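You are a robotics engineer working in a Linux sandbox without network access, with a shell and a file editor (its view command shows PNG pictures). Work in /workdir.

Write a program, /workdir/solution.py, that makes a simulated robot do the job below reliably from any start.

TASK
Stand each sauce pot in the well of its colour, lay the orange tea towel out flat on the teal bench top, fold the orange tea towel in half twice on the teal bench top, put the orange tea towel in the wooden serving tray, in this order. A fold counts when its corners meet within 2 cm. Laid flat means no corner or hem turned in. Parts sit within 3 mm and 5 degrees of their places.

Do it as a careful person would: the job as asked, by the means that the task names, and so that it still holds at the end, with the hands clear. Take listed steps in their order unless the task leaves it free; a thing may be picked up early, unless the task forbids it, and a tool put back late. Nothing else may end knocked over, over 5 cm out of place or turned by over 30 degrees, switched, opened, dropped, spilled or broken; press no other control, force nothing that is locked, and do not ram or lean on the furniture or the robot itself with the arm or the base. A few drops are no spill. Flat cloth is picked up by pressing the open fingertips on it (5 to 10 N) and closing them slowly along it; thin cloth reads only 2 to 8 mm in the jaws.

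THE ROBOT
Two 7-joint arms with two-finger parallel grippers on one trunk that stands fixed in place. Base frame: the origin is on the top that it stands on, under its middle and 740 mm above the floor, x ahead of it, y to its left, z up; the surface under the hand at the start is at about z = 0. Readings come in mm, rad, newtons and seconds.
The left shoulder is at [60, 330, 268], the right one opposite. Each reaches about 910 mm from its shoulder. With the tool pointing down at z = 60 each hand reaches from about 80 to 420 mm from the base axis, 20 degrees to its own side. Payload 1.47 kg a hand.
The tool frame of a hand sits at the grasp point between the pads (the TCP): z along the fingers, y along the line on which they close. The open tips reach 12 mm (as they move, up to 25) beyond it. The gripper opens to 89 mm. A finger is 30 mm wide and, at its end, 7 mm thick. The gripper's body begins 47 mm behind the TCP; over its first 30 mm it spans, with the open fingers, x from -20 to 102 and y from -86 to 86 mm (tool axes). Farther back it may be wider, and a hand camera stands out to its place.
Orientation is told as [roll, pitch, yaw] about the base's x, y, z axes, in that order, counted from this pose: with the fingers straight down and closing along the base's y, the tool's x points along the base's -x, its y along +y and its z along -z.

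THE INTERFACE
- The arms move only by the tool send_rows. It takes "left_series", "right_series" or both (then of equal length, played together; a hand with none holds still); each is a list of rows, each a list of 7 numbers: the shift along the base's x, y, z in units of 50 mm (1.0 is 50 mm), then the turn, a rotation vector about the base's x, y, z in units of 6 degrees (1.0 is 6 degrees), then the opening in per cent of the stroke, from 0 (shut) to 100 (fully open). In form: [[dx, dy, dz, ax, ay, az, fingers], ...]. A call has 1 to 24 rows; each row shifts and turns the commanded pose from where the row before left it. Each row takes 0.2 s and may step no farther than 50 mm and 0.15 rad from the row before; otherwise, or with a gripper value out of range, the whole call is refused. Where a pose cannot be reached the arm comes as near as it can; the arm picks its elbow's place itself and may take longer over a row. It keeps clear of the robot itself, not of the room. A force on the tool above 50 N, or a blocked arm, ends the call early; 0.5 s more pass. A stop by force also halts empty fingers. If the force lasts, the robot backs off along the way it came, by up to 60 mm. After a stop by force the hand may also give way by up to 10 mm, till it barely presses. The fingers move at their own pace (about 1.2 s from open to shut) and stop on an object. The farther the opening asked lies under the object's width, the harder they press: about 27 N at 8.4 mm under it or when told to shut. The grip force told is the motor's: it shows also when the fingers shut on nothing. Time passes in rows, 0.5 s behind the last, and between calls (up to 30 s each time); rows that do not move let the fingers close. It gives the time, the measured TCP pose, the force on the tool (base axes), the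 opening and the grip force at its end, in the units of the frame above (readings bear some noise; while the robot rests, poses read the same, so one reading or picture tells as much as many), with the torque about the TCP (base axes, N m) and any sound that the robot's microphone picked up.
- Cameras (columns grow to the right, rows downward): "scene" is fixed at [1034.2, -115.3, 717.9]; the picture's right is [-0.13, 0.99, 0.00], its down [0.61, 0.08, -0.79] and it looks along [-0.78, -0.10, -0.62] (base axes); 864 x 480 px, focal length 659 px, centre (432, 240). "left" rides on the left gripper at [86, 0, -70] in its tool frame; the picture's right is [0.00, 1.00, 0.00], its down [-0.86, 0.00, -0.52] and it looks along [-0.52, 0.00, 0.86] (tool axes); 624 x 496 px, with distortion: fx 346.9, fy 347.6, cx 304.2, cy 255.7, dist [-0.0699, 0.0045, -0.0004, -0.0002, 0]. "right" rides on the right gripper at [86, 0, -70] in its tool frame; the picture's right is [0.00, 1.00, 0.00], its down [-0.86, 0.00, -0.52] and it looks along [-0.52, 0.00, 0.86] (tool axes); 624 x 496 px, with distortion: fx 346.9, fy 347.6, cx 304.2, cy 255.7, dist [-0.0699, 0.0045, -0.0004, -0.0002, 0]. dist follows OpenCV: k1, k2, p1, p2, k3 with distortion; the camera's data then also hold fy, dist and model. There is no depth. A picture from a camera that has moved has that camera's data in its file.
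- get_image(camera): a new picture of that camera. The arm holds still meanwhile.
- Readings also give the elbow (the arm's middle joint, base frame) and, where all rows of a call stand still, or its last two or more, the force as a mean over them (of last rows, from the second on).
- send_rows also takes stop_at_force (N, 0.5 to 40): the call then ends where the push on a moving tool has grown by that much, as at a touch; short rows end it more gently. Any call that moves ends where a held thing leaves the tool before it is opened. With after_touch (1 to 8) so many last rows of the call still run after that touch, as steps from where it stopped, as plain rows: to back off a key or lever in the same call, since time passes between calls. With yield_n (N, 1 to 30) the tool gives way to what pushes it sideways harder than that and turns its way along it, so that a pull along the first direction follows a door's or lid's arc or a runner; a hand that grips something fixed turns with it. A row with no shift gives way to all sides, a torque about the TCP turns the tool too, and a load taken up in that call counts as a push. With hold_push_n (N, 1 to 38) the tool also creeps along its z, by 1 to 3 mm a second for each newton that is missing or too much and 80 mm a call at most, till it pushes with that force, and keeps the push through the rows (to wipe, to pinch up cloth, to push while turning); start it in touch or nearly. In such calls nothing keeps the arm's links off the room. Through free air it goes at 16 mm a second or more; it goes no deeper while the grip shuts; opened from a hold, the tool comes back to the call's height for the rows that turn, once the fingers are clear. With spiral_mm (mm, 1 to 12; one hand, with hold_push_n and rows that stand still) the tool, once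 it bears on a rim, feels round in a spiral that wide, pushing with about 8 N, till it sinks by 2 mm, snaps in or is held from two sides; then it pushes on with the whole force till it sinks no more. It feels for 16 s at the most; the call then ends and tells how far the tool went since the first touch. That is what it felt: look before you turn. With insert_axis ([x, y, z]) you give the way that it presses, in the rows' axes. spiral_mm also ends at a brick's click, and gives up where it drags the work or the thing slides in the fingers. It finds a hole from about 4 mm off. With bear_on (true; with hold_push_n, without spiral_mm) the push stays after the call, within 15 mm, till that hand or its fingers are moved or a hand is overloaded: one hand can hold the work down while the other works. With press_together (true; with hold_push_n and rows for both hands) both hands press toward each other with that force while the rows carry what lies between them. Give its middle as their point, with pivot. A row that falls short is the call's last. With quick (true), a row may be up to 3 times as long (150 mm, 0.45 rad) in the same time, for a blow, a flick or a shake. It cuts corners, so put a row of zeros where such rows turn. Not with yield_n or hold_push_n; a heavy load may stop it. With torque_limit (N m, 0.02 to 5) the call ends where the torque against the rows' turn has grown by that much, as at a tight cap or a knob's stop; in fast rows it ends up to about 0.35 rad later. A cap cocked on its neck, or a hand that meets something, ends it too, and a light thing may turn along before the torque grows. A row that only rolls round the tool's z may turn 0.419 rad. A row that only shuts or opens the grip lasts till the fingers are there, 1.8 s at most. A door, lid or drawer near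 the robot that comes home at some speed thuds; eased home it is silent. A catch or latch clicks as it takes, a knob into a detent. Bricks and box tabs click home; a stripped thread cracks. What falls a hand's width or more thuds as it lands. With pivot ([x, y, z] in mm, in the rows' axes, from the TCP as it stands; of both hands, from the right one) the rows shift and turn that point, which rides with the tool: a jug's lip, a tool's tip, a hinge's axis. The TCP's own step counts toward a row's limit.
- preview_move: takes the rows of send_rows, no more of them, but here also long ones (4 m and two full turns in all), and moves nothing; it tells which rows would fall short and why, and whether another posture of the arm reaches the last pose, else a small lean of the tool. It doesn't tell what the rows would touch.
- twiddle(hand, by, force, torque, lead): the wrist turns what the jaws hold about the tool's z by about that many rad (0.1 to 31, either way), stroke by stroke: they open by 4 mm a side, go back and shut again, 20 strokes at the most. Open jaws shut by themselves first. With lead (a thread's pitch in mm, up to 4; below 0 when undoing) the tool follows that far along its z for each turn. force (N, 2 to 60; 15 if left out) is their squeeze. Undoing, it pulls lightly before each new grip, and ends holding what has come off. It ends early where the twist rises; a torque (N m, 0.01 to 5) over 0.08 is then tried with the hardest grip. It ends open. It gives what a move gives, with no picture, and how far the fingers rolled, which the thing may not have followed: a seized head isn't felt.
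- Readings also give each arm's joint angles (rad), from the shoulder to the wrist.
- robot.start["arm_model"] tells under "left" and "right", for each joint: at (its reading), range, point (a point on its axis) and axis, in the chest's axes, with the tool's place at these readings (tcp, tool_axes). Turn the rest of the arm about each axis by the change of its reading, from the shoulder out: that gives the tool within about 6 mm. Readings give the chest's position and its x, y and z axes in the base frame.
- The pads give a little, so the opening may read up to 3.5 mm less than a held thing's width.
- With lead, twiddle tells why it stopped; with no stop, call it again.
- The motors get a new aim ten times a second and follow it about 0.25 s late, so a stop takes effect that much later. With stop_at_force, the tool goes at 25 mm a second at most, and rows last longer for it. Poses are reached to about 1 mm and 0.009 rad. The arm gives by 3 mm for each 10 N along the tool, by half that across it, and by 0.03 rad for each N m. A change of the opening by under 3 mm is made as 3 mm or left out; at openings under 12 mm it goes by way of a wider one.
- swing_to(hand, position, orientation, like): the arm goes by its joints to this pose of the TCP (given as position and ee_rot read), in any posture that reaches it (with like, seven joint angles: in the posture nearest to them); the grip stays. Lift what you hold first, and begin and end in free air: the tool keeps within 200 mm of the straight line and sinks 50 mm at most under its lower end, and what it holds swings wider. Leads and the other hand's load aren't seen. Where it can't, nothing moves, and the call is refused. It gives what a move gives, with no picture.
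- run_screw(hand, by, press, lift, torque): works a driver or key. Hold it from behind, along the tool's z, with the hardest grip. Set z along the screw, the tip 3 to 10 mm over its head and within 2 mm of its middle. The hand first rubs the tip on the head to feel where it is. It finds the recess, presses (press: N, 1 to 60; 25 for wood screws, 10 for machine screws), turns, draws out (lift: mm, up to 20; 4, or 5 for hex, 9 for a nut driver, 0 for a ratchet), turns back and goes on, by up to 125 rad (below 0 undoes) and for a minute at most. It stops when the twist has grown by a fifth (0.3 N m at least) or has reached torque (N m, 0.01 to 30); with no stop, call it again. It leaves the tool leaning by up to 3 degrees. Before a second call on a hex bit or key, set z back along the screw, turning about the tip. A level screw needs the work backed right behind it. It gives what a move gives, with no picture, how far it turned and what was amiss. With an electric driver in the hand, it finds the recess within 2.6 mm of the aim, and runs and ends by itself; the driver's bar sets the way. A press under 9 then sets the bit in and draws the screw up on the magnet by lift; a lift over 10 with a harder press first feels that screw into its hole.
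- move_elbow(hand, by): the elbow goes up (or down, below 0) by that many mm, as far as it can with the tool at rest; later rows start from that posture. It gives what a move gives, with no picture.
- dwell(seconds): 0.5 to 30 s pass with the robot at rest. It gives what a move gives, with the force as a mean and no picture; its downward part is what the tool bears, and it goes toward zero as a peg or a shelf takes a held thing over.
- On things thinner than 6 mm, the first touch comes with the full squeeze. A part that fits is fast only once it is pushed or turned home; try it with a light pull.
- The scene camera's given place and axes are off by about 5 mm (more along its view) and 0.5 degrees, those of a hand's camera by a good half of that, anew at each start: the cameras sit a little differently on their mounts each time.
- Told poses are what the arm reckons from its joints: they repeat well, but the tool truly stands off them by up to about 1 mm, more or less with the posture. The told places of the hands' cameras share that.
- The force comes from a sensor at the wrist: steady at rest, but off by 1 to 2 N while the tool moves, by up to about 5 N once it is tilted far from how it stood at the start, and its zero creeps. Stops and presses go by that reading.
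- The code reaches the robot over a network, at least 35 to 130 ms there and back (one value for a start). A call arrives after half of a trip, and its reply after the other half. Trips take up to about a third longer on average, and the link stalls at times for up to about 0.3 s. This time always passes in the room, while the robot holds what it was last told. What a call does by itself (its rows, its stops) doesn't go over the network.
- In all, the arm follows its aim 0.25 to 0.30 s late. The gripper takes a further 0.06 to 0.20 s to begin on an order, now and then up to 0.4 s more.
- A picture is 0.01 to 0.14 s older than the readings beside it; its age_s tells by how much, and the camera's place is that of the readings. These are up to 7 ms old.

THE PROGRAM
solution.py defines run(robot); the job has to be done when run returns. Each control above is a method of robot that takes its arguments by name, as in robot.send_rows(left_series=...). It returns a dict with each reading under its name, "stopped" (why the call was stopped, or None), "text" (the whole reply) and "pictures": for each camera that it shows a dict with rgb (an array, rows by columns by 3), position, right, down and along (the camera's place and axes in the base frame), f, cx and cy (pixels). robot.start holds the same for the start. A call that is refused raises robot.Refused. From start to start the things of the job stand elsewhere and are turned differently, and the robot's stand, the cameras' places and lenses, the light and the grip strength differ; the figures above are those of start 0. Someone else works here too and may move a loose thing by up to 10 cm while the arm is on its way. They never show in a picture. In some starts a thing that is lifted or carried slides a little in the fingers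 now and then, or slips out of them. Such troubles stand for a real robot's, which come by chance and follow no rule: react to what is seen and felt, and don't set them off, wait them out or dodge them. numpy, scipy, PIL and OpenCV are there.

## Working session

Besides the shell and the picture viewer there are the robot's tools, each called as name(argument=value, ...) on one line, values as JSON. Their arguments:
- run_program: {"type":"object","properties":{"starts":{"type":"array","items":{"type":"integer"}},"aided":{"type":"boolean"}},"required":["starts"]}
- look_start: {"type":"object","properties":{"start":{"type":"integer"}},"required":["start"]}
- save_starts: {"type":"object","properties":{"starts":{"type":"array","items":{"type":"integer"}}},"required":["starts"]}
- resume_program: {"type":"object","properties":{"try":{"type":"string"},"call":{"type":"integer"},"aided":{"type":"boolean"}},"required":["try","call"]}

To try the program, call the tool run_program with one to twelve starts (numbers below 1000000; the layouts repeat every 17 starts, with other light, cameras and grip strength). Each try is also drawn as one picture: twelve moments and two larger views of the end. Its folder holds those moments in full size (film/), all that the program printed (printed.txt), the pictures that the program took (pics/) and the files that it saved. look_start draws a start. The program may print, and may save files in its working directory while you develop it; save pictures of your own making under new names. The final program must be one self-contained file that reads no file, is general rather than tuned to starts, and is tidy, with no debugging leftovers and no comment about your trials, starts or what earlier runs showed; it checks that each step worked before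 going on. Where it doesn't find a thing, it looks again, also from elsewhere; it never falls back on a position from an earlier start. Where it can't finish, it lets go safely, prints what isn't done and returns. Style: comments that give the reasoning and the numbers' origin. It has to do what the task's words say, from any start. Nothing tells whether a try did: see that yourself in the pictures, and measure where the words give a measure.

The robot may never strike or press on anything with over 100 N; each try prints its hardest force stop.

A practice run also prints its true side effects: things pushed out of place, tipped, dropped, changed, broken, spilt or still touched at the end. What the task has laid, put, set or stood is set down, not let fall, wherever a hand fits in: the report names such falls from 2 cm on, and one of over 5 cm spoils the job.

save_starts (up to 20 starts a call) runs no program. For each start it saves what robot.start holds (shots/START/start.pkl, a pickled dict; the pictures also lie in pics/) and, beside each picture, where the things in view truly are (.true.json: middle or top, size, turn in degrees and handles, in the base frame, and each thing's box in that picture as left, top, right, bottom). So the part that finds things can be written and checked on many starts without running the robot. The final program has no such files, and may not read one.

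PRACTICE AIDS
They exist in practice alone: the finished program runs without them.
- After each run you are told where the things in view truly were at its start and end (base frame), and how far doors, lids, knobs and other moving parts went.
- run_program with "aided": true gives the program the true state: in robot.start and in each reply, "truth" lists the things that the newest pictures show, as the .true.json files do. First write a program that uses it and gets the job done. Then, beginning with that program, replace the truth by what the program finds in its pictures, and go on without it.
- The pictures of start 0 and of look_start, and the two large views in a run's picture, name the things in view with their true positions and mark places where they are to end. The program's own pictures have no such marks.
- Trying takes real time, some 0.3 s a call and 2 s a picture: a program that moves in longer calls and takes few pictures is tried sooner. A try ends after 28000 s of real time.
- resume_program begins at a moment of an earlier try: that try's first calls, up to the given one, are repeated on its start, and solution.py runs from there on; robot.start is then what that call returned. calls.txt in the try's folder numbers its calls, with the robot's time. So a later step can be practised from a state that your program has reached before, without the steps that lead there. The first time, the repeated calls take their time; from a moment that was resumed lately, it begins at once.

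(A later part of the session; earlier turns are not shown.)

```bash
cd /workdir; cat dev/p0_core.py
```

```text
import itertools
from collections import namedtuple
from functools import cached_property

import cv2
import numpy as np
from scipy import ndimage, optimize, signal
from scipy.spatial.transform import Rotation

HANDS = ("left", "right")
UP = np.array([0.0, 0.0, 1.0])
TOOL_DOWN = np.diag([-1.0, 1.0, -1.0])   # tool axes at roll = pitch = yaw = 0
TEAL = np.array([0.345, 0.51, 0.51])     # the bench's colour in a neutral picture
STROKE = 89.0                            # mm between the fully open fingers


class GiveUp(Exception):
    """A step cannot be finished; the message says what is not done."""


# ----------------------------------------------------------------- geometry

def unit(v):
    return np.asarray(v, float) / max(np.linalg.norm(v), 1e-9)


def dist(a, b):
    return float(np.linalg.norm(np.subtract(a, b)))


def heading(v):
    return float(np.degrees(np.arctan2(v[1], v[0])))


def direction(degrees):
    return np.stack([np.cos(np.radians(degrees)), np.sin(np.radians(degrees))], axis=-1)


def left_of(v):
    return np.stack([-v[..., 1], v[..., 0]], axis=-1)


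def wrap(degrees):
    return (degrees + 180.0) % 360.0 - 180.0


def at(xy, z):
    """Points from their x, y (any further coordinate is dropped) and a height."""
    xy = np.asarray(xy, float)[..., :2]
    return np.concatenate([xy, np.broadcast_to(z, xy.shape[:-1])[..., None]], axis=-1)


def climb(score, start, span):
    """The best point of `score` within `span` of `start`, by ever finer grids."""
    square = np.array(list(itertools.product(range(-6, 7), repeat=2)), float)
    for step in (span / 6, span / 24, span / 96):
        places = start + step * square
        scores = score(places)
        start = places[scores.argmax()]
    return start, float(scores.max())


class Pose:
    """A tool pose: the TCP, the yaw and the lean, in degrees. The camera sits on the
    side opposite to direction(yaw) and looks that way. The lean tells how far the
    fingers point away from straight down: toward direction(yaw), and to its left."""

    def __init__(self, p, yaw, lean=(0.0, 0.0)):
        self.p, self.yaw, self.lean = np.array(p, float), float(yaw), np.array(lean, float)

    @classmethod
    def leaning(cls, p, yaw, level):
        """The same, with the lean given as a vector in the base's x and y."""
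        return cls(p, yaw, (np.dot(level, direction(yaw)), np.dot(level, direction(yaw + 90))))

    @classmethod
    def of(cls, p, axes):
        level = np.degrees(np.arccos(np.clip(-axes[2, 2], -1, 1))) * unit(axes[:2, 2])
        upright = (cls(p, 0.0, level).axes @ TOOL_DOWN).T @ axes
        return cls.leaning(p, heading(-upright[:2, 0]), level)

    @property
    def axes(self):
        tilt = Rotation.from_rotvec([self.lean[1], -self.lean[0], 0.0], degrees=True)
        return (Rotation.from_euler("z", self.yaw, degrees=True) * tilt).as_matrix() @ TOOL_DOWN

    def moved(self, shift):
        return Pose(self.p + shift, self.yaw, self.lean)

    def to(self, p):
        return Pose(p, self.yaw, self.lean)

    def toward(self, other, s):
        return Pose(self.p + s * (other.p - self.p), self.yaw + s * (other.yaw - self.yaw),
                    self.lean + s * (other.lean - self.lean))


class View:
    """One picture with its camera model."""

    def __init__(self, picture, mount=np.zeros(6)):
        self.picture = picture
        self.rgb = np.ascontiguousarray(picture["rgb"])
        told = np.array([picture[k] for k in ("right", "down", "along")], float).T
        # `mount` is how far the camera truly sits off its told place, in its own axes.
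        self.origin = np.array(picture["position"], float) + told @ mount[:3]
        self.axes = told @ Rotation.from_rotvec(mount[3:], degrees=True).as_matrix()
        self.K = np.array([[picture["f"], 0, picture["cx"]],
                           [0, picture.get("fy", picture["f"]), picture["cy"]], [0, 0, 1.0]])
        self.lens = np.array(picture.get("dist", np.zeros(5)), float)

    def project(self, points):
        """Pixels of base-frame points; far outside the picture for those not in front."""
        points = np.asarray(points, float)
        c = (points.reshape(-1, 3) - self.origin) @ self.axes
        x, y = (c[:, :2] / np.maximum(c[:, 2:], 1e-3)).T
        r2 = np.minimum(x * x + y * y, 3.0)   # the lens polynomial holds only in the picture
        k1, k2, p1, p2, k3 = self.lens[:5]
        radial = 1 + r2 * (k1 + r2 * (k2 + r2 * k3))
        u = x * radial + 2 * p1 * x * y + p2 * (r2 + 2 * x * x)
        v = y * radial + 2 * p2 * x * y + p1 * (r2 + 2 * y * y)
        pixels = np.c_[u, v] * self.K[[0, 1], [0, 1]] + self.K[:2, 2]
        pixels[c[:, 2] < 1] = -1e4
        return np.clip(pixels, -1e4, 1e4).reshape(points.shape[:-1] + (2,))

    def rays(self, pixels):
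        flat = cv2.undistortPoints(np.asarray(pixels, float).reshape(-1, 1, 2), self.K, self.lens)
        rays = np.c_[flat.reshape(-1, 2), np.ones(len(flat))] @ self.axes.T
        return rays / np.linalg.norm(rays, axis=1, keepdims=True)

    def on_level(self, pixels, z):
        """x, y where the pixels' rays meet the level plane at height z."""
        rays = self.rays(pixels)
        reach = (z - self.origin[2]) / np.minimum(rays[:, 2:], -1e-3)
        return (self.origin + rays * reach)[:, :2].reshape(np.shape(pixels))

    def sample(self, image, points):
        """The image's values at base-frame points; 0 outside the picture."""
        pixels = self.project(points).astype(np.float32)
        count = pixels.size // 2
        block = np.resize(pixels, (count // 1024 + 1, 1024, 2))   # remap limits a side's length
        values = cv2.remap(np.asarray(image, np.float32), block, None, cv2.INTER_LINEAR)
        return values.reshape(block.size // 2, -1)[:count].reshape(pixels.shape[:-1] + image.shape[2:])

    @cached_property
    def colour(self):
        """The picture, smoothed and scaled so that the bench has its usual teal:
        that takes out each camera's brightness and colour cast."""
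        rgb = cv2.GaussianBlur(self.rgb.astype(np.float32) / 255.0, (0, 0), 0.7)
        h, s, v = cv2.split(cv2.cvtColor(rgb, cv2.COLOR_RGB2HSV))
        bench = (h > 140) & (h < 220) & (s > 0.15) & (v > 0.25)
        if bench.mean() < 0.02:
            return rgb
        return rgb * (TEAL / np.median(rgb[bench], axis=0)).astype(np.float32)

    @cached_property
    def pale(self):
        """Blue over green: mango 0.4, towel 0.53, wood 0.72, the towel's stripes 0.87.
        Unlike the hue, that also holds where a bright picture's red is cut off."""
        return self.colour[..., 2] / np.maximum(self.colour[..., 1], 0.02)

    @cached_property
    def mask(self):
        """Pixels by material. Each limit lies between the hues of the balanced
        materials: chilli 5, towel 24, wood 33, mango 44, mint 109, bench 180."""
        h, s, v = cv2.split(cv2.cvtColor(self.colour, cv2.COLOR_RGB2HSV))
        dark = (s < 0.2) & (v < 0.36)
        return {"teal": (h > 150) & (h < 210) & (s > 0.14) & (v > 0.16),
                "red": ((h < 13) | (h > 345)) & (s > 0.42) & (v > 0.2),
                "yellow": (h > 38) & (h < 66) & (s > 0.46) & (v > 0.3),
                "green": (h > 90) & (h < 135) & (s > 0.28) & (v > 0.18),
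                "white": (s < 0.13) & (v > 0.48),
                "wood": (h > 27) & (h < 38) & (s > 0.33) & (s < 0.56) & (v > 0.2),
                "orange": (h > 13) & (v > 0.2) & ((h < 29) & (s > 0.5) | (h < 41) & (np.abs(self.pale - 0.55) < 0.08)),
                "cloth": (self.colour[..., 0] > self.colour[..., 1] - 0.04) & (v > 0.25) & ~dark,
                "dark": dark}


# ------------------------------------------------------------------- motion

def row(a, b, gap):
    """The row from one pose to another, in the interface's units."""
    turn = Rotation.from_matrix(b.axes @ a.axes.T).as_rotvec(degrees=True)
    return np.r_[(b.p - a.p) / 50.0, turn / 6.0, np.clip(100.0 * gap / STROKE, 0.0, 100.0)].round(6).tolist()


class Chain:
    """One arm's joints, from arm_model. The robot follows rows with the least turn of
    its joints, so that the elbow drifts aside; the same rule here foretells where to."""

    def __init__(self, model, chest):
        self.points, self.axes = chest + model["point"], np.array(model["axis"])
        self.zero, self.range = np.array(model["at"]), np.array(model["range"])
        self.tcp, self.tool = chest + model["tcp"], np.array(model["tool_axes"]).T

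    def state(self, joints):
        """A point on each joint's axis, these axes, the TCP and the tool's axes."""
        turn, shift, points, axes = np.eye(3), np.zeros(3), [], []
        for point, axis, angle in zip(self.points, self.axes, joints - self.zero):
            points.append(turn @ point + shift)
            axes.append(turn @ axis)
            step = cv2.Rodrigues(axis * angle)[0]
            turn, shift = turn @ step, shift + turn @ (point - step @ point)
        return np.array(points), np.array(axes), turn @ self.tcp + shift, turn @ self.tool

    def solve(self, joints, p, tool):
        """The nearest joints for a tool pose close by, and the way in which they can
        turn without moving the tool. 300 mm count as much as a radian."""
        for _ in range(2):
            points, axes, tcp, now = self.state(joints)
            rates = np.c_[np.cross(axes, tcp - points) / 300, axes].T
            error = np.r_[(p - tcp) / 300, cv2.Rodrigues(tool @ now.T)[0][:, 0]]
            joints = joints + rates.T @ np.linalg.solve(rates @ rates.T + 1e-4 * np.eye(6), error)
        return joints, np.linalg.svd(rates)[2][6]

    def follow(self, joints, poses):
        track = [joints]
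        for pose in poses:
            track.append(self.solve(track[-1], pose.p, pose.axes)[0])
        return np.array(track)

    def swivels(self, joints, stray):
        """Other postures with the same tool pose, as far as a swing by the joints takes
        the tool no more than `stray` mm off its place."""
        held = self.state(joints)[2:]
        for sign in (1, -1):
            there, free = self.solve(joints, *held)
            way = sign * free
            for _ in range(6):
                there, free = self.solve(there + 0.25 * way, *held)
                way = free * np.sign(free @ way)
                if dist(self.state((joints + there) / 2)[2], held[0]) > stray:
                    break
                yield there


class Arms:
    """Both arms: keeps the latest readings and turns way points into rows."""

    def __init__(self, robot):
        self.robot, self.now = robot, robot.start
        model = robot.start["arm_model"]
        chest = np.array(robot.start["chest position"], float)
        self.chain = {h: Chain(model[h], chest) for h in HANDS}
        self.shoulder = {h: self.chain[h].points[0] for h in HANDS}
        # The two arms count their joints about the upright in opposite senses.
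        self.sense = {h: np.sign(model[h]["axis"][0][2]) for h in HANDS}
        self.gap = {h: float(robot.start[h + "_opening"]) for h in HANDS}
        self.mount = {camera: np.zeros(6) for camera in HANDS + ("scene",)}

    def note(self, reply):
        self.now = {**self.now, **reply}
        return reply

    def bearing(self, hand, p):
        return heading(np.subtract(p[:2], self.shoulder[hand][:2]))

    def twist(self, hand, pose):
        """The wrist's turn from the middle of its range, where the camera is on the
        side away from the shoulder. The joint ends at 175 degrees either way."""
        return wrap(pose.yaw - self.bearing(hand, pose.p) - 180.0)

    def unwound(self, hand, pose):
        """The pose with its yaw counted from that middle: between two such yaws the wrist
        does not cross its stop."""
        return Pose(pose.p, self.bearing(hand, pose.p) + 180.0 + self.twist(hand, pose), pose.lean)

    def pose(self, hand):
        """The measured pose, its yaw counted on through the wrist joint's turn."""
        axes = Rotation.from_euler("xyz", self.now[hand + "_ee_rot"]).as_matrix() @ TOOL_DOWN
        pose = Pose.of(self.now[hand + "_position"], axes)
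        joint = -self.sense[hand] * np.degrees(self.joints(hand)[6])
        near = self.bearing(hand, pose.p) + 180.0 + joint
        pose.yaw = near + wrap(pose.yaw - near)
        return pose

    def joints(self, hand):
        return np.array(self.now[hand + "_joint angles"], float)

    def opening(self, hand):
        return float(self.now[hand + "_opening"])

    def force(self, hand):
        return np.array(self.now[hand + "_contact_force"], float)

    def wrench(self, hand):
        return np.array([self.now[hand + "_contact_force"], self.now[hand + "_torque"]], float)

    def rows(self, paths, step, row_turn=0.14):
        """Rows through the way points, the hands keeping in time with each other; the
        interface allows 50 mm and 0.15 rad a row."""
        paths = {h: [p] if isinstance(p, Pose) else list(p) for h, p in paths.items()}
        here = {h: self.pose(h) for h in paths}
        series = {h: [] for h in paths}
        for k in range(max(map(len, paths.values()), default=0)):
            there, count = {}, 1
            for h, path in paths.items():
                goal = there[h] = self.unwound(h, path[min(k, len(path) - 1)])
                turn = np.radians(np.hypot(goal.yaw - here[h].yaw, dist(goal.lean, here[h].lean)))
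                count = max(count, int(np.ceil(dist(goal.p, here[h].p) / step)),
                            int(np.ceil(turn / row_turn)))
            for h in paths:
                way = [here[h].toward(there[h], s) for s in np.linspace(0, 1, count + 1)]
                series[h] += [row(a, b, self.gap[h]) for a, b in zip(way, way[1:])]
            here = there
        return series

    def send(self, series, **options):
        """Plays rows, 24 to a call; returns why they were stopped, or None."""
        for k in range(0, max(map(len, series.values()), default=0), 24):
            part = {h + "_series": rows[k:k + 24] for h, rows in series.items()}
            stopped = self.note(self.robot.send_rows(**part, **options))["stopped"]
            if stopped:
                return stopped
        return None

    def move(self, paths, step=48.0, **options):
        return self.send(self.rows(paths, step), **options)

    def reaches(self, paths):
        """Asks the robot whether it could follow these way points from where it is."""
        series = self.rows(paths, step=400.0, row_turn=1.5)
        try:
            reply = self.robot.preview_move(**{h + "_series": r for h, r in series.items()})
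        except self.robot.Refused:
            return False
        return "short" not in reply["text"]

    def off(self, hand, goal):
        """How far the hand is from a pose, in mm; a degree counts as a millimetre."""
        here = self.pose(hand)
        turn = Rotation.from_matrix(goal.axes @ here.axes.T).magnitude()
        return dist(here.p, goal.p) + float(np.degrees(turn))

    def settle(self, hand, goal):
        """A move ends up to 1 mm off its aim; a short step takes most of that out."""
        for _ in range(2):
            if self.off(hand, goal) > 0.6:
                self.move({hand: goal})

    def grip(self, gaps):
        self.gap.update(gaps)
        return self.send({h: [row(self.pose(h), self.pose(h), gap)] for h, gap in gaps.items()})

    def look(self, camera):
        reply = self.note(self.robot.get_image(camera=camera))
        return View(reply["pictures"][camera], self.mount[camera])

    def swing(self, hand, pose, like=None):
        """Goes by the joints, by default to a plain posture: elbow up, wrist near its
        middle. Tells whether the robot did so."""
        if like is None:
            turn = self.sense[hand] * np.radians([self.bearing(hand, pose.p), -self.twist(hand, pose)])
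            like = [turn[0], -0.2, 0.0, 1.9, 0.0, 1.4, turn[1]]
        angles = Rotation.from_matrix(pose.axes @ TOOL_DOWN.T).as_euler("xyz")
        try:
            reply = self.robot.swing_to(hand=hand, position=pose.p.tolist(),
                                        orientation=angles.tolist(), like=[float(a) for a in like])
        except self.robot.Refused:
            return False
        return not self.note(reply)["stopped"]
```

```bash
cd /workdir; cat dev/p1t_see.py; cat dev/p2_room.py
```

```text
# --------------------------------------------------------- finding the towel

# Measured in pictures of the towel lying flat: its sides, and how far inside a long and
# a short hem a pale stripe runs.
LONG, SHORT = 400.0, 280.0
STRIPE_IN, STRIPE_PITCH = (19.5, 39.0), 39.0

# The sides point away from the corner; the cloth lies anticlockwise from the first.
Corner = namedtuple("Corner", "place sides angle crooked")
Hem = namedtuple("Hem", "marks first last score")   # the axes there: along it, and inward
Tip = namedtuple("Tip", "place spot plain corner")   # where to pinch it; in plain view; a true corner


def disc(radius):
    return cv2.getStructuringElement(cv2.MORPH_ELLIPSE, (2 * radius + 1,) * 2)


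def line_through(points):
    """A point on the best line, and its direction from the first point to the last."""
    way = np.linalg.svd(points - points.mean(axis=0))[2][0]
    return points.mean(axis=0), way * np.sign(way @ (points[-1] - points[0]))


def crossing(p, a, q, b):
    return p + a * np.linalg.lstsq(np.c_[a, -b], q - p, rcond=None)[0][0]


def find_heap(views, bench, tray):
    """The crumpled towel as two posts to keep off, a wide low and a narrow high one."""
    grid = Grid(bench.min(axis=0), bench.max(axis=0), 4.0)
    orange = (grid.share(views, "orange", 25.0) > 0.3) & (depth_in(tray.footprint, grid.xy) < -10)
    points = outline(ndimage.binary_opening(ndimage.binary_closing(orange, iterations=3), iterations=2))
    if len(points) < 40:
        return []
    middle, radius = cv2.minEnclosingCircle(grid.place(points[:, ::-1]).astype(np.float32))
    return [(*middle, 0.9 * radius, 0, 40), (*middle, 0.5 * radius, 0, 90)]


class Outline:
    """The towel's outline on the level z, within the polygon `region`, from one picture:
    a point every 2 mm, anticlockwise. `free` tells where bare bench shows just outside
    it, so that it is the cloth's edge there and not that of something hiding the cloth.
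    Wood is close to the towel's colour: all that `tray` hides is left out, and without a
    tray to leave out, the towel is taken to lie on wood and only its orange counts."""

    def __init__(self, view, region, tray, z=2.0):
        self.view, self.region, self.z = view, region, z
        grid = Grid(region.min(axis=0), region.max(axis=0), 1.5)
        allowed = depth_in(region, grid.xy) > 0
        if tray is not None:
            foot, eye = tray.footprint, view.origin
            tops = eye[:2] + (foot - eye[:2]) * (eye[2] - z) / (eye[2] - WALL_Z)
            allowed &= depth_in(cv2.convexHull(np.r_[foot, tops].astype(np.float32))[:, 0], grid.xy) < -6
        orange, cloth = (((view.sample(view.mask[m], at(grid.xy, z)) > 0.5) & allowed).astype(np.uint8)
                         for m in ("orange", "cloth"))
        orange = cv2.morphologyEx(orange, cv2.MORPH_OPEN, np.ones((2, 2), np.uint8)) & orange
        mask = cv2.morphologyEx(orange, cv2.MORPH_CLOSE, disc(6))
        if tray is not None:
            # The pale stripes count only beside orange: the arms have nearly their colour.
            cloth &= depth_in(region, grid.xy) > 10   # and so has the floor
            mask = cv2.morphologyEx(mask | cloth & cv2.dilate(orange, disc(9)), cv2.MORPH_CLOSE, disc(2))
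        border = outline(cv2.morphologyEx(mask, cv2.MORPH_OPEN, disc(2)))
        self.found = len(border) > 60
        if not self.found:
            return
        self.cells = grid.xy[cv2.fillPoly(np.zeros_like(mask), [border], 1) > 0]
        self.share = len(self.cells) * grid.cell ** 2 / (LONG * SHORT)   # of the flat towel's area
        self.middle = self.cells.mean(axis=0)
        points = ndimage.gaussian_filter1d(grid.place(border[:, ::-1]), 1.0, axis=0, mode="wrap")
        if cv2.contourArea(points.astype(np.float32), oriented=True) < 0:
            points = points[::-1]
        run = np.cumsum(np.linalg.norm(points - np.roll(points, 1, axis=0), axis=1))
        even = np.arange(0.0, run[-1], 2.0)
        points = np.stack([np.interp(even, run, c, period=run[-1]) for c in points.T], axis=1)
        along = np.roll(points, -2, axis=0) - np.roll(points, 2, axis=0)
        self.outward = -left_of(along) / np.maximum(np.linalg.norm(along, axis=1, keepdims=True), 1e-6)
        self.points = points + grid.cell / 2 * self.outward   # the border ran through the cells' middles
        teal = view.sample(view.mask["teal"], at(self.points + 6 * self.outward, z))
        self.free = ndimage.uniform_filter1d(teal, 7, mode="wrap") > 0.35

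    def nearest(self, place):
        return int(np.linalg.norm(self.points - place, axis=1).argmin())

    def depth(self, place):
        """How far a place lies inside the outline; below 0 outside."""
        return cv2.pointPolygonTest(self.points.astype(np.float32), tuple(map(float, place)), True)

    def stretch(self, i, first, last):
        """The outline from `first` to `last` mm past its point i; before it below 0."""
        return self.points[(i + np.linspace(first / 2, last / 2, 24).round().astype(int)) % len(self.points)]

    @cached_property
    def corners(self):
        """Where the outline turns outward by 35 degrees or more within 30 mm either way."""
        points, count = self.points, len(self.points)
        ahead, behind = (np.roll(points, k, axis=0) - points for k in (-15, 15))
        angles = np.degrees(np.arctan2(*behind.T[::-1]) - np.arctan2(*ahead.T[::-1])) % 360
        sharpest = ndimage.minimum_filter1d(angles, 25, mode="wrap")
        corners = []
        for i in np.nonzero((angles == sharpest) & (angles < 145))[0]:
            if self.free[(i + np.arange(-18, 19)) % count].mean() < 0.85:
                continue
            parts = self.stretch(i, 6, 52), self.stretch(i, -6, -52)
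            (p, a), (q, b) = map(line_through, parts)
            meet = crossing(p, a, q, b)
            crooked = float(np.std(parts[0] @ left_of(a)) + np.std(parts[1] @ left_of(b)))
            corners.append(Corner(meet if dist(meet, points[i]) < 12 else points[i], (a, b),
                                  (heading(b) - heading(a)) % 360, crooked))
        return corners

    @cached_property
    def box(self):
        """The tightest rectangle round it: middle, direction of the long side, size."""
        middle, size, yaw = cv2.minAreaRect(self.points.astype(np.float32))
        return np.array(middle), yaw + 90 * (size[0] < size[1]), np.array(sorted(size, reverse=True))

    @cached_property
    def frame(self):
        """That rectangle's corners, anticlockwise; the first two share a long side."""
        return rectangle(*self.box)

    @cached_property
    def spans(self):
        """The cloth's length and its width, each on seven lines spread over the rectangle."""
        middle, yaw, size = self.box
        local = (self.points - middle) @ direction([yaw, yaw + 90]).T
        return np.array([[np.ptp(local[np.abs(local[:, 1 - k] - line) < 2.5, k])
                          for line in np.linspace(-1, 1, 7) * max(size[1 - k] / 2 - 25, 0)] for k in (0, 1)])

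    @cached_property
    def cuts(self):
        """How much of each corner is missing: how far the cloth stays from where its two
        sides would meet. Unlike the rectangle's corner, that holds for skewed cloth too."""
        cuts = []
        for i in map(self.nearest, self.frame):
            meet = crossing(*line_through(self.stretch(i, 35, 110)), *line_through(self.stretch(i, -35, -110)))
            cuts.append(dist(meet, self.points[self.nearest(meet)]))
        return np.array(cuts)

    def axis(self, toward):
        """The direction of its length that points more or less that way."""
        return direction(self.box[1]) * np.copysign(1.0, direction(self.box[1]) @ toward)

    def end(self, way):
        """The middle of the side of its rectangle that faces `way`, on the cloth's edge."""
        middle = self.box[0]
        near = np.abs((self.points - middle) @ left_of(way)) < 15
        return middle + ((self.points[near] - middle) @ way).max() * way

    def hem_share(self, a, b, stripe_in):
        """How much of the outline from a anticlockwise to b is a true hem and not a fold,
        told by the pale stripe that runs `stripe_in` mm inside a hem."""
        i = self.nearest(a)
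        part = self.stretch(i, 20, 2 * ((self.nearest(b) - i) % len(self.points)) - 20)
        inside = part[:, None] + np.outer(stripe_in + np.array([-2.5, 0, 2.5]), left_of(unit(b - a)))
        orange = self.view.sample(self.view.mask["orange"], at(inside, self.z))
        return float((orange.min(axis=1) < 0.3).mean())

    def weave(self, origin, along, inward, turns, span, cell):
        """Fits the stripes of flat cloth in a patch beside a hem. The patch's `cell` is
        given along the hem and inward, from a corner or a stripe's end at `origin`. It may
        shift by `span` mm and turn. Returns the correlation, the origin and the turn."""
        u, v = Grid(*np.transpose(cell), 3.0).xy.reshape(-1, 2).T
        near = np.minimum(*(np.abs(x % STRIPE_PITCH - STRIPE_PITCH / 2) for x in (u + STRIPE_PITCH / 2, v)))
        stripes = (9.0 - near).clip(0, 6)   # 12 mm wide, and blurred
        stripes = unit(stripes - stripes.mean())
        shifts = Grid((-span, -span), (span + 1, span + 1), 2.0).xy.reshape(-1, 2)
        fits = []
        for turn in turns:
            axes = np.array([along, inward]) @ direction([turn, turn + 90])
            pale = self.view.sample(self.view.pale, at(origin + shifts[:, None] + np.c_[u, v] @ axes, self.z)).clip(0.5, 0.9)
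            pale -= pale.mean(axis=1, keepdims=True)
            scores = pale @ stripes / (np.linalg.norm(pale, axis=1) + 0.2)
            fits.append((float(scores.max()), origin + shifts[scores.argmax()], axes))
        return max(fits, key=lambda f: f[0])

    def face(self):
        """How well the stripes of one flat piece cover its rectangle, counted from a corner."""
        frame, cell = self.frame, [(10, side - 20) for side in self.box[2]]
        return max(self.weave(frame[k], unit(frame[k ^ 1] - frame[k]), unit(frame[3 - k] - frame[k]), (-2, 0, 2), 10, cell)[0]
                   for k in range(4))

    @cached_property
    def hems(self):
        """The long hems that start at a true corner, told from a fold's corner by the
        stripes, each followed from stripe to stripe as far as it lies flat and uncovered."""
        hems = []
        for corner in self.corners:
            a, b = corner.sides
            middle = heading(unit(a) + unit(b))
            fits = [self.weave(corner.place, *direction([middle - s, middle + s]), range(-15, 16, 5), 6, ((13, 62), (9, 50)))
                    for s in (45, -45)]
            score, origin, axes = max(fits, key=lambda f: f[0])
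            if score < 0.72 or abs(corner.angle - 90) > 30:
                continue
            marks, first = [origin, origin + STRIPE_PITCH * axes[0]], axes
            while len(marks) < 10:
                fit, place, turned = self.weave(marks[-1] + STRIPE_PITCH * axes[0], *axes, (-6, -3, 0, 3, 6), 4, ((-26, 20), (8, 38)))
                # Where the stripes run on beyond it, the line is no hem.
                if fit < 0.75 or self.weave(place, *turned, (0,), 0, ((-26, 20), (-38, -8)))[0] > 0.7:
                    break
                marks.append(place)
                axes = turned
            hems.append(Hem(np.array(marks), first, axes, score))
        return hems

    def tip(self, way, near=None):
        """The end that lies farthest along `way`, of those within 60 mm of `near` if that is
        given. It is pinched in the middle of the cloth 28 mm in. But a true corner that lies
        flat is pinched well inside its hems, which takes no other layer and kinks no edge."""
        astray = 0 if near is None else np.linalg.norm(self.points - near, axis=1) > 60
        i = (self.points @ way - 1e4 * astray).argmax()
        plain = self.free[(i + np.arange(-10, 11)) % len(self.free)].mean() > 0.6
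        for hem in self.hems:
            if dist(hem.marks[0], self.points[i]) < 18:
                return Tip(self.points[i], hem.marks[0] + (42.0, 42.0) @ hem.first, plain, True)
        ring = self.cells[np.abs(np.linalg.norm(self.cells - self.points[i], axis=1) - 28) < 6]
        return Tip(self.points[i], ring.mean(axis=0) if len(ring) else self.middle, plain, False)

    def bench_edge(self, guess):
        """The x of the bench's front edge beside the towel, or the guess if it does not show.
        The bench's side is teal too, so the camera must not have been beyond the edge."""
        grid = Grid((guess - 25, self.middle[1] - 160), (guess + 25, self.middle[1] + 160), 1.0)
        teal, orange = (self.view.sample(self.view.mask[m], at(grid.xy, 0.0)) for m in ("teal", "orange"))
        shown = self.view.sample(np.ones(self.view.rgb.shape[:2]), at(grid.xy, 0.0)).min(axis=0) > 0.9
        bare = shown & (teal[:8].min(axis=0) > 0.5) & (teal[-8:].max(axis=0) < 0.5) & (orange.max(axis=0) < 0.5)
        if bare.sum() < 40 or self.view.origin[0] > guess - 10:
            return guess
        return grid.xy[0, 0, 0] - 0.5 + float(np.median(teal[:, bare].sum(axis=0)))

    def still_fits(self, view):
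        """Whether a later picture agrees with this outline to 10 mm, as far as it shows it. Seen
        aslant, cloth that stands up to 25 mm high covers some bench beyond its outline."""
        keep = self.free & (depth_in(self.region, self.points) > 20)
        inner, outer = (self.points[keep] + d * self.outward[keep] for d in (-12, 8))
        cloth, bench = view.mask["orange"], view.mask["teal"]
        agree = view.sample(cloth, at(inner, self.z)).sum() + view.sample(bench, at(outer, 0.0)).sum()
        differ = (view.sample(bench, at(inner, self.z)).sum()
                  + np.min([view.sample(cloth, at(outer, z)) for z in (0.0, 25.0)], axis=0).sum())
        return differ < 0.15 * agree + 5


# ------------------------------------------------- keeping clear of the room

# The fence stands about 205 mm behind the origin. Poses are chosen so that an upright
# elbow stays before the first x; no move is made that takes it past the second.
REAR_PLANNED, REAR_NEVER = -135.0, -180.0


def tip_length(gap):
    """How far the fingertips reach beyond the TCP. The fingers swing on 55 mm links:
    12 mm when open and at most 25, as the interface says."""
    return np.sqrt(55.0 ** 2 - (35.5 - (STROKE - gap) / 2) ** 2) - 30.0


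def elbow_rear(x, sideways):
    """The rearmost x of the elbow's housing, which reaches 60 mm round the joint and
    120 mm along its axis; `sideways` is that axis' x."""
    return x - 60.0 - 60.0 * np.abs(sideways)


def hand_points(gap):
    """Points on the outside of the hand, in its tool frame."""
    tip, half = tip_length(gap), gap / 2
    blocks = [((-15, 0, 15), (half, half + 8), (tip, tip - 20)),       # pads
              ((-15, 15), (half + 20,), (tip - 42,)),                  # finger roots
              ((-20, 20), (half + 42,), (-47, -77)),                   # knuckles
              ((70, 86, 102), (0, 20), (-47, -90)),                    # camera
              ((-38, 38), (0, 55), (-80, -150)),                       # body
              ((-70,), (20,), (-85, -130)),                            # box on its back
              ((-45, 45), (25,), (-200, -260)), ((0,), (50,), (-200, -260))]   # wrist
    points = np.array([p for block in blocks for p in itertools.product(*block)], float)
    return np.r_[points, points * [1, -1, 1]]


class Room(Arms):
    """The arms together with what is known of the bench and the things on it."""

    def __init__(self, robot):
        super().__init__(robot)
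        self.bench, self.tray, self.heap = None, None, []
        self.pots = {}                                        # colour: (place, height of its foot)
        self.load = dict.fromkeys(HANDS, np.zeros((0, 3)))    # a held pot, in the tool frame

    def posts(self, without=()):
        """Upright cylinders to keep off, as rows of x, y, radius, bottom, top."""
        posts = [(0, 0, 52, 0, 60), (20, 0, 40, 55, 112), (-70, 0, 40, 55, 112),
                 (-15, 0, 28, 0, 900)]                        # the mast between the arms
        for x, y, _ in self.shoulder.values():
            posts += [(x, y, 64, 0, 14), (x, y, 48, 0, 200), (x, y, 78, 190, 330)]
        posts += [(*place, POT_RADIUS, 0, foot + POT_HEIGHT)
                  for colour, (place, foot) in self.pots.items() if colour not in without]
        return np.array(posts + ([] if "towel" in without else self.heap), float)

    def room_at(self, points, without=()):
        """The least distance from the points to the posts and the tray."""
        posts, z = self.posts(without), points[:, 2:]
        aside = np.linalg.norm(points[:, None, :2] - posts[:, :2], axis=2) - posts[:, 2]
        room = np.max([aside, z - posts[:, 4], posts[:, 3] - z], axis=0).min()
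        for shape, top in ((self.tray.footprint, RIM_Z), (self.tray.box, WALL_Z)) if self.tray else ():
            room = min(room, np.maximum(-depth_in(shape, points), z[:, 0] - top).min())
        return float(room)

    def clearance(self, pose, gap, without=()):
        return self.room_at(pose.p + hand_points(gap) @ pose.axes.T, without)

    def room_in_tray(self, pose, gap):
        """The hand's clearance, where its fingers may reach into the tray."""
        points = pose.p + hand_points(gap) @ pose.axes.T
        return self.room_at(points[(depth_in(self.tray.box, points) < 10) | (points[:, 2] > WALL_Z + 4)])

    def wrist(self, hand, pose):
        """The wrist joint as seen from the shoulder. It lies 247 mm behind the TCP and
        76 mm to the side, in the upright plane of the arm (arm_model)."""
        along = pose.axes[:, 2]
        flange = pose.p - 247.0 * along - self.shoulder[hand]
        return flange + 76.0 * unit(np.cross(np.cross(UP, flange), along))

    def stretch(self, hand, pose):
        return float(np.linalg.norm(self.wrist(hand, pose)))

    def rear(self, hand, pose):
        """How far back the elbow reaches when it stands over the line from shoulder to
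        wrist; the upper arm is 298 mm long and the forearm 351 mm (arm_model)."""
        wrist = self.wrist(hand, pose)
        span, level = np.linalg.norm(wrist), np.linalg.norm(wrist[:2])
        opened = np.arccos(np.clip((298.0 ** 2 + span ** 2 - 351.0 ** 2) / (2 * 298.0 * span), -1, 1))
        out = 298.0 * np.cos(np.arctan2(wrist[2], level) + opened)
        return elbow_rear(self.shoulder[hand][0] + out * wrist[0] / level, wrist[1] / level)

    def in_reach(self, hand, pose, far=628.0):
        """The arm spans 134 to 648 mm. Folded up, or with its wrist over its own foot, it
        pushes its elbow back toward the fence. The robot keeps a wrist 180 mm from the
        other arm's shoulder."""
        wrist = self.wrist(hand, pose)
        return (160 < np.linalg.norm(wrist) < far and wrist[:2] @ direction(self.bearing(hand, pose.p)) > 60
                and abs(self.twist(hand, pose)) < 155 and self.rear(hand, pose) > REAR_PLANNED
                and dist((pose.p - 200 * pose.axes[:, 2])[:2], self.shoulder[other(hand)][:2]) > 190)

    def route(self, hand, start, goal, z=0.0, near=190.0):
        """Way points on an arc round the hand's own shoulder, at the height z or more:
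        a straight line might pass too near the arm's foot."""
        ends = [np.array([dist(p.p[:2], self.shoulder[hand][:2]), self.bearing(hand, p.p),
                          self.twist(hand, p), max(p.p[2], z), *p.lean]) for p in (start, goal)]
        legs = max(1 if near < 200 else 2, int(np.ceil(abs(ends[1][1] - ends[0][1]) / 28.0)))
        way = []
        for k in range(legs + 1):
            radius, bearing, twist, height, *lean = ends[0] + (ends[1] - ends[0]) * k / legs
            radius = max(radius, near) if 0 < k < legs else radius
            place = self.shoulder[hand][:2] + radius * direction(bearing)
            way.append(Pose(at(place, height), bearing + 180 + twist, lean))
        return way[0 if start.p[2] < z - 3 else 1:] + ([goal] if goal.p[2] < z else [])

    def along(self, hand, start, way):
        """Poses every 30 mm or 15 degrees along the way points."""
        poses = []
        for a, b in zip([start] + way, way):
            a, b = self.unwound(hand, a), self.unwound(hand, b)
            count = int(max(dist(a.p, b.p) / 30, abs(a.yaw - b.yaw) / 15)) + 2
            poses += [a.toward(b, s) for s in np.linspace(0, 1, count)[1:]]
        return poses

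    def clear_route(self, hand, start, goal, gap, load, without=()):
        """The lowest route on which the hand, and the tool-frame points of its `load`,
        keep 12 mm off everything, or as much as they have at its ends; else None."""
        points = np.r_[hand_points(gap), load]

        def room(pose):
            return self.room_at(pose.p + points @ pose.axes.T, without)

        need = min(12.0, room(start) - 1, room(goal) - 1)
        back = min(REAR_PLANNED, self.rear(hand, start), self.rear(hand, goal)) - 12

        def clear(first, way):
            return all(room(p) > need and self.rear(hand, p) > back for p in self.along(hand, first, way))

        def arc(first, last):
            shapes = itertools.product((0.0, 115.0, 150.0, 190.0, 260.0, 330.0), (190.0, 280.0, 380.0))
            ways = (self.route(hand, first, last, z, near) for z, near in shapes)
            return next((way for way in ways if clear(first, way)), None)

        def way_out(pose):
            """Between the mast and an arm's foot no arc may fit; a straight line leads out forward."""
            changes = itertools.product((160, 80), (0, 70, -70), (110, 40), (0, 40, -40), (0.0, 0.5, 1.0))
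            exits = (Pose(pose.p + shift, pose.yaw + turn, part * pose.lean) for *shift, turn, part in changes)
            return next((p for p in exits if self.in_reach(hand, p) and clear(pose, [p])), pose) if pose.p[0] < 150 else pose

        way = arc(start, goal)
        if way is None and min(start.p[0], goal.p[0]) < 150:
            first, last = way_out(start), way_out(goal)
            way = arc(first, last)
            way = way and [first] + way + [goal]
        return way

    def foresee(self, hand, joints, poses):
        """For the arm following the poses from these joints: how far back its elbow
        reaches at each, and a cost that is under 1.5 where the elbow stays upright, off
        the fence and every joint off its stop."""
        chain = self.chain[hand]
        track = chain.follow(joints, poses)
        points, axes = (np.array(part) for part in zip(*(chain.state(q)[:2] for q in track)))
        rear = elbow_rear(points[:, 3, 0], axes[:, 3, 0])
        elbow, wrist = (points[:, k, :2] - points[0, 0, :2] for k in (3, 5))
        aside = (elbow * left_of(wrist)).sum(axis=1) / np.linalg.norm(wrist, axis=1)
        spare = np.minimum(track - chain.range[:, 0], chain.range[:, 1] - track).min(axis=1)
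        cost = ((np.maximum(REAR_PLANNED - rear, 0) / 15) ** 2 + (aside / 100) ** 2
                + (track[:, 2] / 1.2) ** 2 + (np.maximum(0.15 - spare, 0) / 0.06) ** 2)
        return rear, float(cost.max())

    def prepare(self, hand, way):
        """Where the hand is in free air, swivels the elbow to the posture from which the
        arm follows the way best. Returns the cost that is left."""
        here = self.pose(hand)
        poses = self.along(hand, here, way)
        body = here.p + np.r_[hand_points(self.gap[hand]), self.load[hand]] @ here.axes.T
        room = min(self.room_at(body), body[:, 2].min(), 50.0)
        for _ in range(3):
            cost = self.foresee(hand, self.joints(hand), poses)[1]
            if cost < 1.5 or room < 20:
                break
            options = [(self.foresee(hand, q, poses)[1], q) for q in self.chain[hand].swivels(self.joints(hand), room / 2)]
            least, like = min(options, key=lambda o: o[0], default=(cost, None))
            if least > cost - 0.6 or not self.swing(hand, here, like):
                break
            LOG("   swivel", hand, cost, least, self.off(hand, here))
            cost = least
        return cost

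    def move(self, paths, step=48.0, **options):
        for hand, path in paths.items():
            poses = self.along(hand, self.pose(hand), [path] if isinstance(path, Pose) else list(path))
            rear = self.foresee(hand, self.joints(hand), poses)[0]
            if rear.min() < min(REAR_NEVER, rear[0] - 3):
                LOG("   FENCE", hand, rear[0], rear.min(), poses[0].p, poses[-1].p)
                return "the elbow would meet the fence"
        return super().move(paths, step, **options)

    def travel(self, hand, goal, step=48.0, without=()):
        """Takes the hand to the goal if there is a way; tells whether it got there. A way
        that no one posture serves is taken leg by leg."""
        if self.off(hand, goal) < 2:
            return True
        way = self.clear_route(hand, self.pose(hand), goal, self.gap[hand], self.load[hand], without)
        if way is None:
            return False
        legs = [way] if self.prepare(hand, way) < 2.5 else [[pose] for pose in way]
        for leg in legs:
            if len(legs) > 1:
                self.prepare(hand, leg)
            if not self.reaches({hand: leg}) or self.move({hand: leg}, step):
                return False
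        return self.off(hand, goal) < 8

    def rest_pose(self, hand):
        """High up on the hand's own side, out of the other hand's way and view."""
        bearing = 48.0 * np.sign(self.shoulder[hand][1])
        return Pose(at(self.shoulder[hand][:2] + 400 * direction(bearing), 380), bearing + 180)

    def rise(self, hand):
        """Takes the hand up and nearer to upright, as far as the arm can; tells whether it moved."""
        here, gap = self.pose(hand), self.gap[hand]
        outward = at(direction(self.bearing(hand, here.p)), 0)
        need = min(self.clearance(here, gap, ("towel",)) - 1, 10.0)
        for up, out, part in itertools.product((120, 50), (0, -50, 50), (1.0, 0.5, 0.0)):
            pose = Pose(here.p + up * UP + out * outward, here.yaw, part * here.lean)
            if (all(self.clearance(p, gap, ("towel",)) > need for p in self.along(hand, here, [pose]))
                    and self.stretch(hand, pose) < 640 and self.reaches({hand: pose}) and not self.move({hand: pose})):
                return True
        return False

    def park(self, hand):
        """Where there is no route the hand rises first. It swings by the joints only from
        high up, since a swing may sink by 50 mm and stray by 200."""
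        goal = self.rest_pose(hand)
        for _ in range(5):
            if (self.off(hand, goal) < 15 or self.travel(hand, goal)
                    or self.pose(hand).p[2] > 220 and self.swing(hand, goal) or not self.rise(hand)):
                return

    def viewpoint(self, hand, target, distance, twist, lean=0.0):
        """A pose whose camera has the target at that distance, 18 degrees off the
        fingers' direction: in the upper part of the picture, clear of the fingers."""
        pose = Pose(np.zeros(3), self.bearing(hand, target) + 180 + twist, (lean, 0))
        sight = np.array([86.0, 0, -70]) + distance * np.array([-0.31, 0, 0.95])
        return pose.to(target - pose.axes @ sight)

    def look_at(self, hand, target, distance, twists=(0, 50, -50, 100, -100), leans=(0, 20, -20, -40)):
        """A picture of the target from the first viewpoint that the hand can take."""
        self.park(other(hand))
        self.gap[hand] = STROKE
        for lean, twist in itertools.product(leans, twists):
            pose = self.viewpoint(hand, target, distance, twist, lean)
            if (self.in_reach(hand, pose) and self.clearance(pose, self.gap[hand]) > 10
                    and self.travel(hand, pose)):
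                return self.look(hand)
        return None

    def nearer_hand(self, place):
        return min(HANDS, key=lambda h: dist(place[:2], self.shoulder[h][:2]))


def other(hand):
    return HANDS[1 - HANDS.index(hand)]
```

```bash
cd /workdir; cat dev/p1_see.py
```

```text
# ------------------------------------------------- finding the rigid things

# Sizes in mm, measured in the hand cameras' pictures.
POT_RADIUS, POT_HEIGHT = 17.3, 60.0
COLOURS = ("red", "white", "green", "yellow")
RIM_RADIUS, RIM_Z, WELL_PITCH = 21.0, 24.0, 48.0   # middle of the 4 mm wide rim
FLOOR_Z, WALL_Z = 6.0, 32.0                        # the tray's floor and wall top
BOX = np.array([194.0, 240.0])                     # the tray without the wells' shelf
ROW_OFFSET, SHELF_END = 156.0, 182.0               # wells and shelf, from the box's middle


class Grid:
    """Square cells on the bench; the rows run along x, the columns along y."""

    def __init__(self, low, high, cell):
        self.low, self.cell = np.array(low, float), cell
        self.xy = np.stack(np.meshgrid(*(np.arange(a, b, cell) for a, b in zip(low, high)),
                                       indexing="ij"), axis=-1)

    def index(self, xy):
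        return (np.asarray(xy, float) - self.low) / self.cell

    def place(self, index):
        return self.low + np.asarray(index, float) * self.cell

    def share(self, views, material, z):
        """For each cell, the share of the views seeing it that show the material."""
        shown, seen = 0.0, 0.3
        for view in views:
            shown = shown + view.sample(view.mask[material], at(self.xy, z))
            clear = view.mask[material] | ~(view.mask["dark"] | view.mask["white"])
            seen = seen + view.sample(clear, at(self.xy, z))
        return shown / seen


def square(middle, span):
    """Places 2 mm apart, up to `span` either way from the middle."""
    return Grid(middle - span, middle + span, 2.0).xy.reshape(-1, 2)


def outline(mask):
    """The outer contour of the mask's largest patch, as (column, row) points."""
    contours = cv2.findContours(mask.astype(np.uint8), cv2.RETR_EXTERNAL, cv2.CHAIN_APPROX_NONE)[0]
    return max(contours, key=cv2.contourArea)[:, 0] if contours else np.zeros((0, 2), np.int32)


def depth_in(polygon, points):
    """How far the points lie inside a convex, anticlockwise polygon; below 0 outside."""
    edges = np.roll(polygon, -1, axis=0) - polygon
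    inward = left_of(edges / np.linalg.norm(edges, axis=1, keepdims=True))
    return (np.asarray(points)[..., :2] @ inward.T - (polygon * inward).sum(axis=1)).min(axis=-1)


def rectangle(middle, yaw, size):
    signs = np.array([[-1, -1], [1, -1], [1, 1], [-1, 1]]) / 2
    return middle + signs * size @ direction([yaw, yaw + 90])


def find_bench(views):
    """The outline, anticlockwise, of as much of the bench top as the views show."""
    grid = Grid((-400, -1100), (800, 1100), 4.0)
    teal = ndimage.binary_closing(grid.share(views, "teal", 0.0) > 0.45, iterations=2)
    points = outline(ndimage.binary_opening(teal, iterations=3))
    if len(points) < 200:
        return None
    hull = cv2.convexHull(grid.place(points[:, ::-1]).astype(np.float32))
    return cv2.approxPolyDP(hull, 4.0, True)[:, 0].astype(float)


class Tray:
    """The middle of the tray's box and the direction from there to the row of wells."""

    def __init__(self, middle, yaw):
        self.middle, self.yaw = np.array(middle, float), float(yaw)

    @cached_property
    def wells(self):
        along = WELL_PITCH * (np.arange(4)[:, None] - 1.5) * direction(self.yaw - 90)
        return self.middle + ROW_OFFSET * direction(self.yaw) + along

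    @cached_property
    def box(self):
        return rectangle(self.middle, self.yaw, BOX[::-1])

    @cached_property
    def footprint(self):
        middle = self.middle + (SHELF_END - BOX[1] / 2) / 2 * direction(self.yaw)
        return rectangle(middle, self.yaw, np.array([SHELF_END + BOX[1] / 2, BOX[0]]))

    def pattern(self, xy):
        """Weights for the points: wood on the box but not around it, colour on the wells."""
        local = (xy - self.middle) @ direction([self.yaw, self.yaw + 90]).T
        beyond = (np.abs(local) - BOX[::-1] / 2 + 2).max(axis=-1)
        wells = np.linalg.norm(xy[..., None, :] - self.wells, axis=-1).min(axis=-1) < RIM_RADIUS + 2
        inside = (beyond < 0) & (beyond > -22)
        around = (beyond > 0) & (beyond < 22) & (local[..., 0] < BOX[1] / 2)
        return inside / inside.sum() - around / around.sum(), wells / wells.sum()


def find_tray(views, bench):
    """Matches the tray's pattern over the whole bench, first coarsely in its turn."""
    grid = Grid(bench.min(axis=0), bench.max(axis=0), 3.0)
    wood = grid.share(views, "wood", WALL_Z / 2)
    tint = sum(grid.share(views, colour, RIM_Z) for colour in ("red", "green", "yellow"))
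    patch = Grid((-210, -210), (211, 211), grid.cell).xy

    def match(yaw):
        weights = Tray((0, 0), yaw).pattern(patch)
        score = sum(signal.correlate(image, w, "same", "fft") for image, w in zip((wood, tint), weights))
        return score.max(), yaw, np.unravel_index(score.argmax(), score.shape)

    coarse = max(map(match, np.arange(0.0, 360.0, 8.0)))[1]
    score, yaw, index = max(map(match, coarse + np.arange(-5.0, 5.5, 1.0)))
    return Tray(grid.place(index), yaw) if score > 0.55 else None


def rim_score(view, places):
    """A well's rim is a ring that is brighter than what lies just in and outside it."""
    bright = view.colour.max(axis=2)
    ring = direction(np.arange(0.0, 360.0, 7.5))
    inner, rim, outer = (view.sample(bright, at(places[:, None] + (RIM_RADIUS + d) * ring, RIM_Z))
                         for d in (-3.5, 0.0, 3.5))
    return np.minimum(rim - inner, rim - outer).clip(-0.03, 0.1).mean(axis=1)


def find_rims(view, tray):
    """The four rims' middles and scores (0.1 for a whole rim) near the tray's place.
    The row is fitted as a whole first, so that no rim is taken for its neighbour."""
    def row(yaw):
        spread = Tray((0, 0), yaw).wells - Tray((0, 0), yaw).wells.mean(axis=0)
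        place, score = climb(lambda p: sum(rim_score(view, p + s) for s in spread),
                             tray.wells.mean(axis=0), 12.0)
        return score, place + spread

    guess = max((row(tray.yaw + d) for d in (-3, -1.5, 0, 1.5, 3)), key=lambda r: r[0])[1]
    places, scores = zip(*(climb(lambda p: rim_score(view, p), g, 2.4) for g in guess))
    return np.array(places), np.array(scores)


def tray_from_rims(rims):
    yaw = heading((np.arange(4) - 1.5) @ rims) + 90
    return Tray(rims.mean(axis=0) - ROW_OFFSET * direction(yaw), yaw)


def rim_votes(view, rims):
    """For each rim, the share of it that shows each of the colours."""
    points = at(rims[:, None] + RIM_RADIUS * direction(np.arange(0.0, 360.0, 10.0)), RIM_Z)
    return np.array([view.sample(view.mask[c], points).mean(axis=1) for c in COLOURS]).T


def fit_mount(sightings, z, shape, guess):
    """How far a hand camera sits off its told place, from (view, places) of the same
    marks at height z, seen with the hand turned several ways. `shape` gives the marks'
    places from a few unknowns, which are returned too, as is the misfit in mm. The
    stated errors, 3 mm and 0.3 degrees, are the prior; a mark is found to 0.3 mm."""
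    pixels = [(view.picture, view.project(at(places, z))) for view, places in sightings]

    def misfit(x):
        off = [(View(picture, x[:6]).on_level(u, z) - shape(x[6:])) / 0.3 for picture, u in pixels]
        return np.r_[np.ravel(off), x[:3] / 3.0, x[3:6] / 0.3]

    fit = optimize.least_squares(misfit, np.r_[np.zeros(6), guess], loss="soft_l1")
    return fit.x[:6], fit.x[6:], 0.3 * float(np.std(fit.fun[:-6]))


def pot_outline(view, places, foot, grow):
    """Points on the outline of upright pots as this camera sees them, `grow` mm
    outside it: first 19 round the far half of the lid, then 8 down the sides."""
    away = places - view.origin[:2]
    turn = np.r_[np.linspace(-90, 90, 19), [90] * 4, [-90] * 4]
    height = np.r_[[POT_HEIGHT] * 19, [20, 30, 40, 50] * 2]
    outward = direction(np.degrees(np.arctan2(away[:, 1:], away[:, :1])) + turn)
    return at(places[:, None] + (POT_RADIUS + grow) * outward, foot + height)


def pot_score(view, colour, places, foot):
    """Near 1 where the lid and the sides have the colour and the surroundings have not."""
    lid = at(places[:, None] + np.r_[[[0, 0]], 11 * direction(np.arange(0.0, 360.0, 45.0))],
             foot + POT_HEIGHT)
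    own, body = view.mask[colour], view.mask[colour] | view.mask["white"]   # white labels
    inside = view.sample(body, pot_outline(view, places, foot, -5.0)).mean(axis=1)
    outside = view.sample(own, pot_outline(view, places, foot, 5.0)).mean(axis=1)
    return np.minimum(view.sample(own, lid).mean(axis=1), inside) - outside


def find_pot(view, colour, region, foot=0.0):
    """The best (score, place) for an upright pot among the points of `region`."""
    lid = view.sample(view.mask[colour], at(region, foot + POT_HEIGHT))
    places = region[lid > 0.5]
    if not len(places):
        return 0.0, None
    scores = pot_score(view, colour, places, foot)

    def contrast(p):
        inner, outer = (view.sample(view.colour, pot_outline(view, p, foot, g)) for g in (-0.9, 0.9))
        return np.linalg.norm(inner - outer, axis=2).clip(0, 0.35).mean(axis=1)

    best = places[scores > scores.max() - 0.02]
    best = best[np.linalg.norm(best - places[scores.argmax()], axis=1) < 10].mean(axis=0)
    return float(scores.max()), climb(contrast, best, 4.0)[0]


def pot_drop(view, place, foot):
    """How far a held pot has slid down: where the far edge of its lid and the near
    edge of its foot both show best."""
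    away = direction(heading(place - view.origin[:2]) + np.linspace(-50, 50, 15))

    def edges(drop):
        contrast = 1.0
        for outward, z in ((away, foot + POT_HEIGHT - drop), (-away, foot - drop)):
            inner, outer = (view.sample(view.colour, at(place + (POT_RADIUS + g) * outward, z)) for g in (-1.5, 1.5))
            contrast *= np.linalg.norm(inner - outer, axis=1).clip(0, 0.25).mean()
        return contrast * (1 - abs(drop) / 60)

    return max(np.arange(-4.0, 25.0, 0.5), key=edges)


def pot_shape(view, colour, near, foot, allowed):
    """For a pot that may have toppled: fits the outline of a standing and of a lying pot
    to the patch of its colour nearest to `near`, among the places that are `allowed`.
    Returns its place and, if it lies, the direction of its lid; None if neither fits."""
    z, grid = foot + POT_RADIUS, Grid(near - 130, near + 130, 0.8)
    # Glare and the label hide much of its colour, so all near that counts that is no background.
    own, body = (ndimage.binary_opening((view.sample(mask, at(grid.xy, z)) > 0.5) & allowed(grid.xy), iterations=3)
                 for mask in (view.mask[colour], ~np.any([view.mask[m] for m in ("teal", "wood", "dark", "orange")], axis=0)))
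    patches, count = ndimage.label((own | body) & (ndimage.distance_transform_edt(~own) < 28))
    patches = [grid.xy[patches == k + 1] for k in range(count)]
    patch = min((p for p in patches if len(p) > 1200), key=lambda p: dist(p.mean(axis=0), near), default=None)
    if patch is None:
        return None
    hull, eye = cv2.convexHull(patch.astype(np.float32)), view.origin
    ring = POT_RADIUS * direction(np.arange(0.0, 360.0, 15.0))

    def misfit(middle, axis, side):
        rims = np.concatenate([middle + end * axis + ring @ [side, np.cross(axis, side)]
                               for end in (-POT_HEIGHT / 2, POT_HEIGHT / 2)])
        shape = cv2.convexHull((eye + (rims - eye) * (eye[2] - z) / (eye[2] - rims[:, 2:]))[:, :2].astype(np.float32))
        shared = cv2.intersectConvexConvex(hull, shape)[0]
        return 1 - shared / (cv2.contourArea(hull) + cv2.contourArea(shape) - shared)

    def fit(cost, start):
        return optimize.minimize(cost, start, method="Nelder-Mead",
                                 options={"initial_simplex": start + 6 * np.tri(len(start) + 1, len(start), -1)})

    middle, size, yaw = cv2.minAreaRect(hull)
    stands = fit(lambda x: misfit(at(x, foot + POT_HEIGHT / 2), UP, np.eye(3)[0]), np.array(middle))
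    lies = fit(lambda x: misfit(at(x, z), at(direction(x[2]), 0), UP), np.r_[middle, yaw + 90 * (size[0] < size[1])])
    LOG("shape", colour, stands.fun, lies.fun, lies.x, seam(view, at(lies.x, z), at(direction(lies.x[2]), 0)), seam(view, at(lies.x, z), -at(direction(lies.x[2]), 0)))
    if min(stands.fun, lies.fun) > 0.2:
        return None
    if stands.fun < lies.fun:
        return stands.x, None
    return lies.x[:2], max(lies.x[2], lies.x[2] + 180, key=lambda lid: seam(view, at(lies.x, z), at(direction(lid), 0)))


def seam(view, middle, axis):
    """How sharply a pot's side changes 6 to 17 mm from its end along `axis`: the lid's
    edge and the label's lie there, while the foot is smooth."""
    side = unit(np.cross(axis, view.origin - middle))
    band = POT_RADIUS * direction(np.arange(-50.0, 51.0, 5.0)) @ [np.cross(side, axis), side]
    colours = view.sample(view.colour, middle + np.arange(13.0, 24.0, 0.5)[:, None, None] * axis + band)
    return float(np.linalg.norm(colours[4:] - colours[:-4], axis=2).mean(axis=1).max())
```

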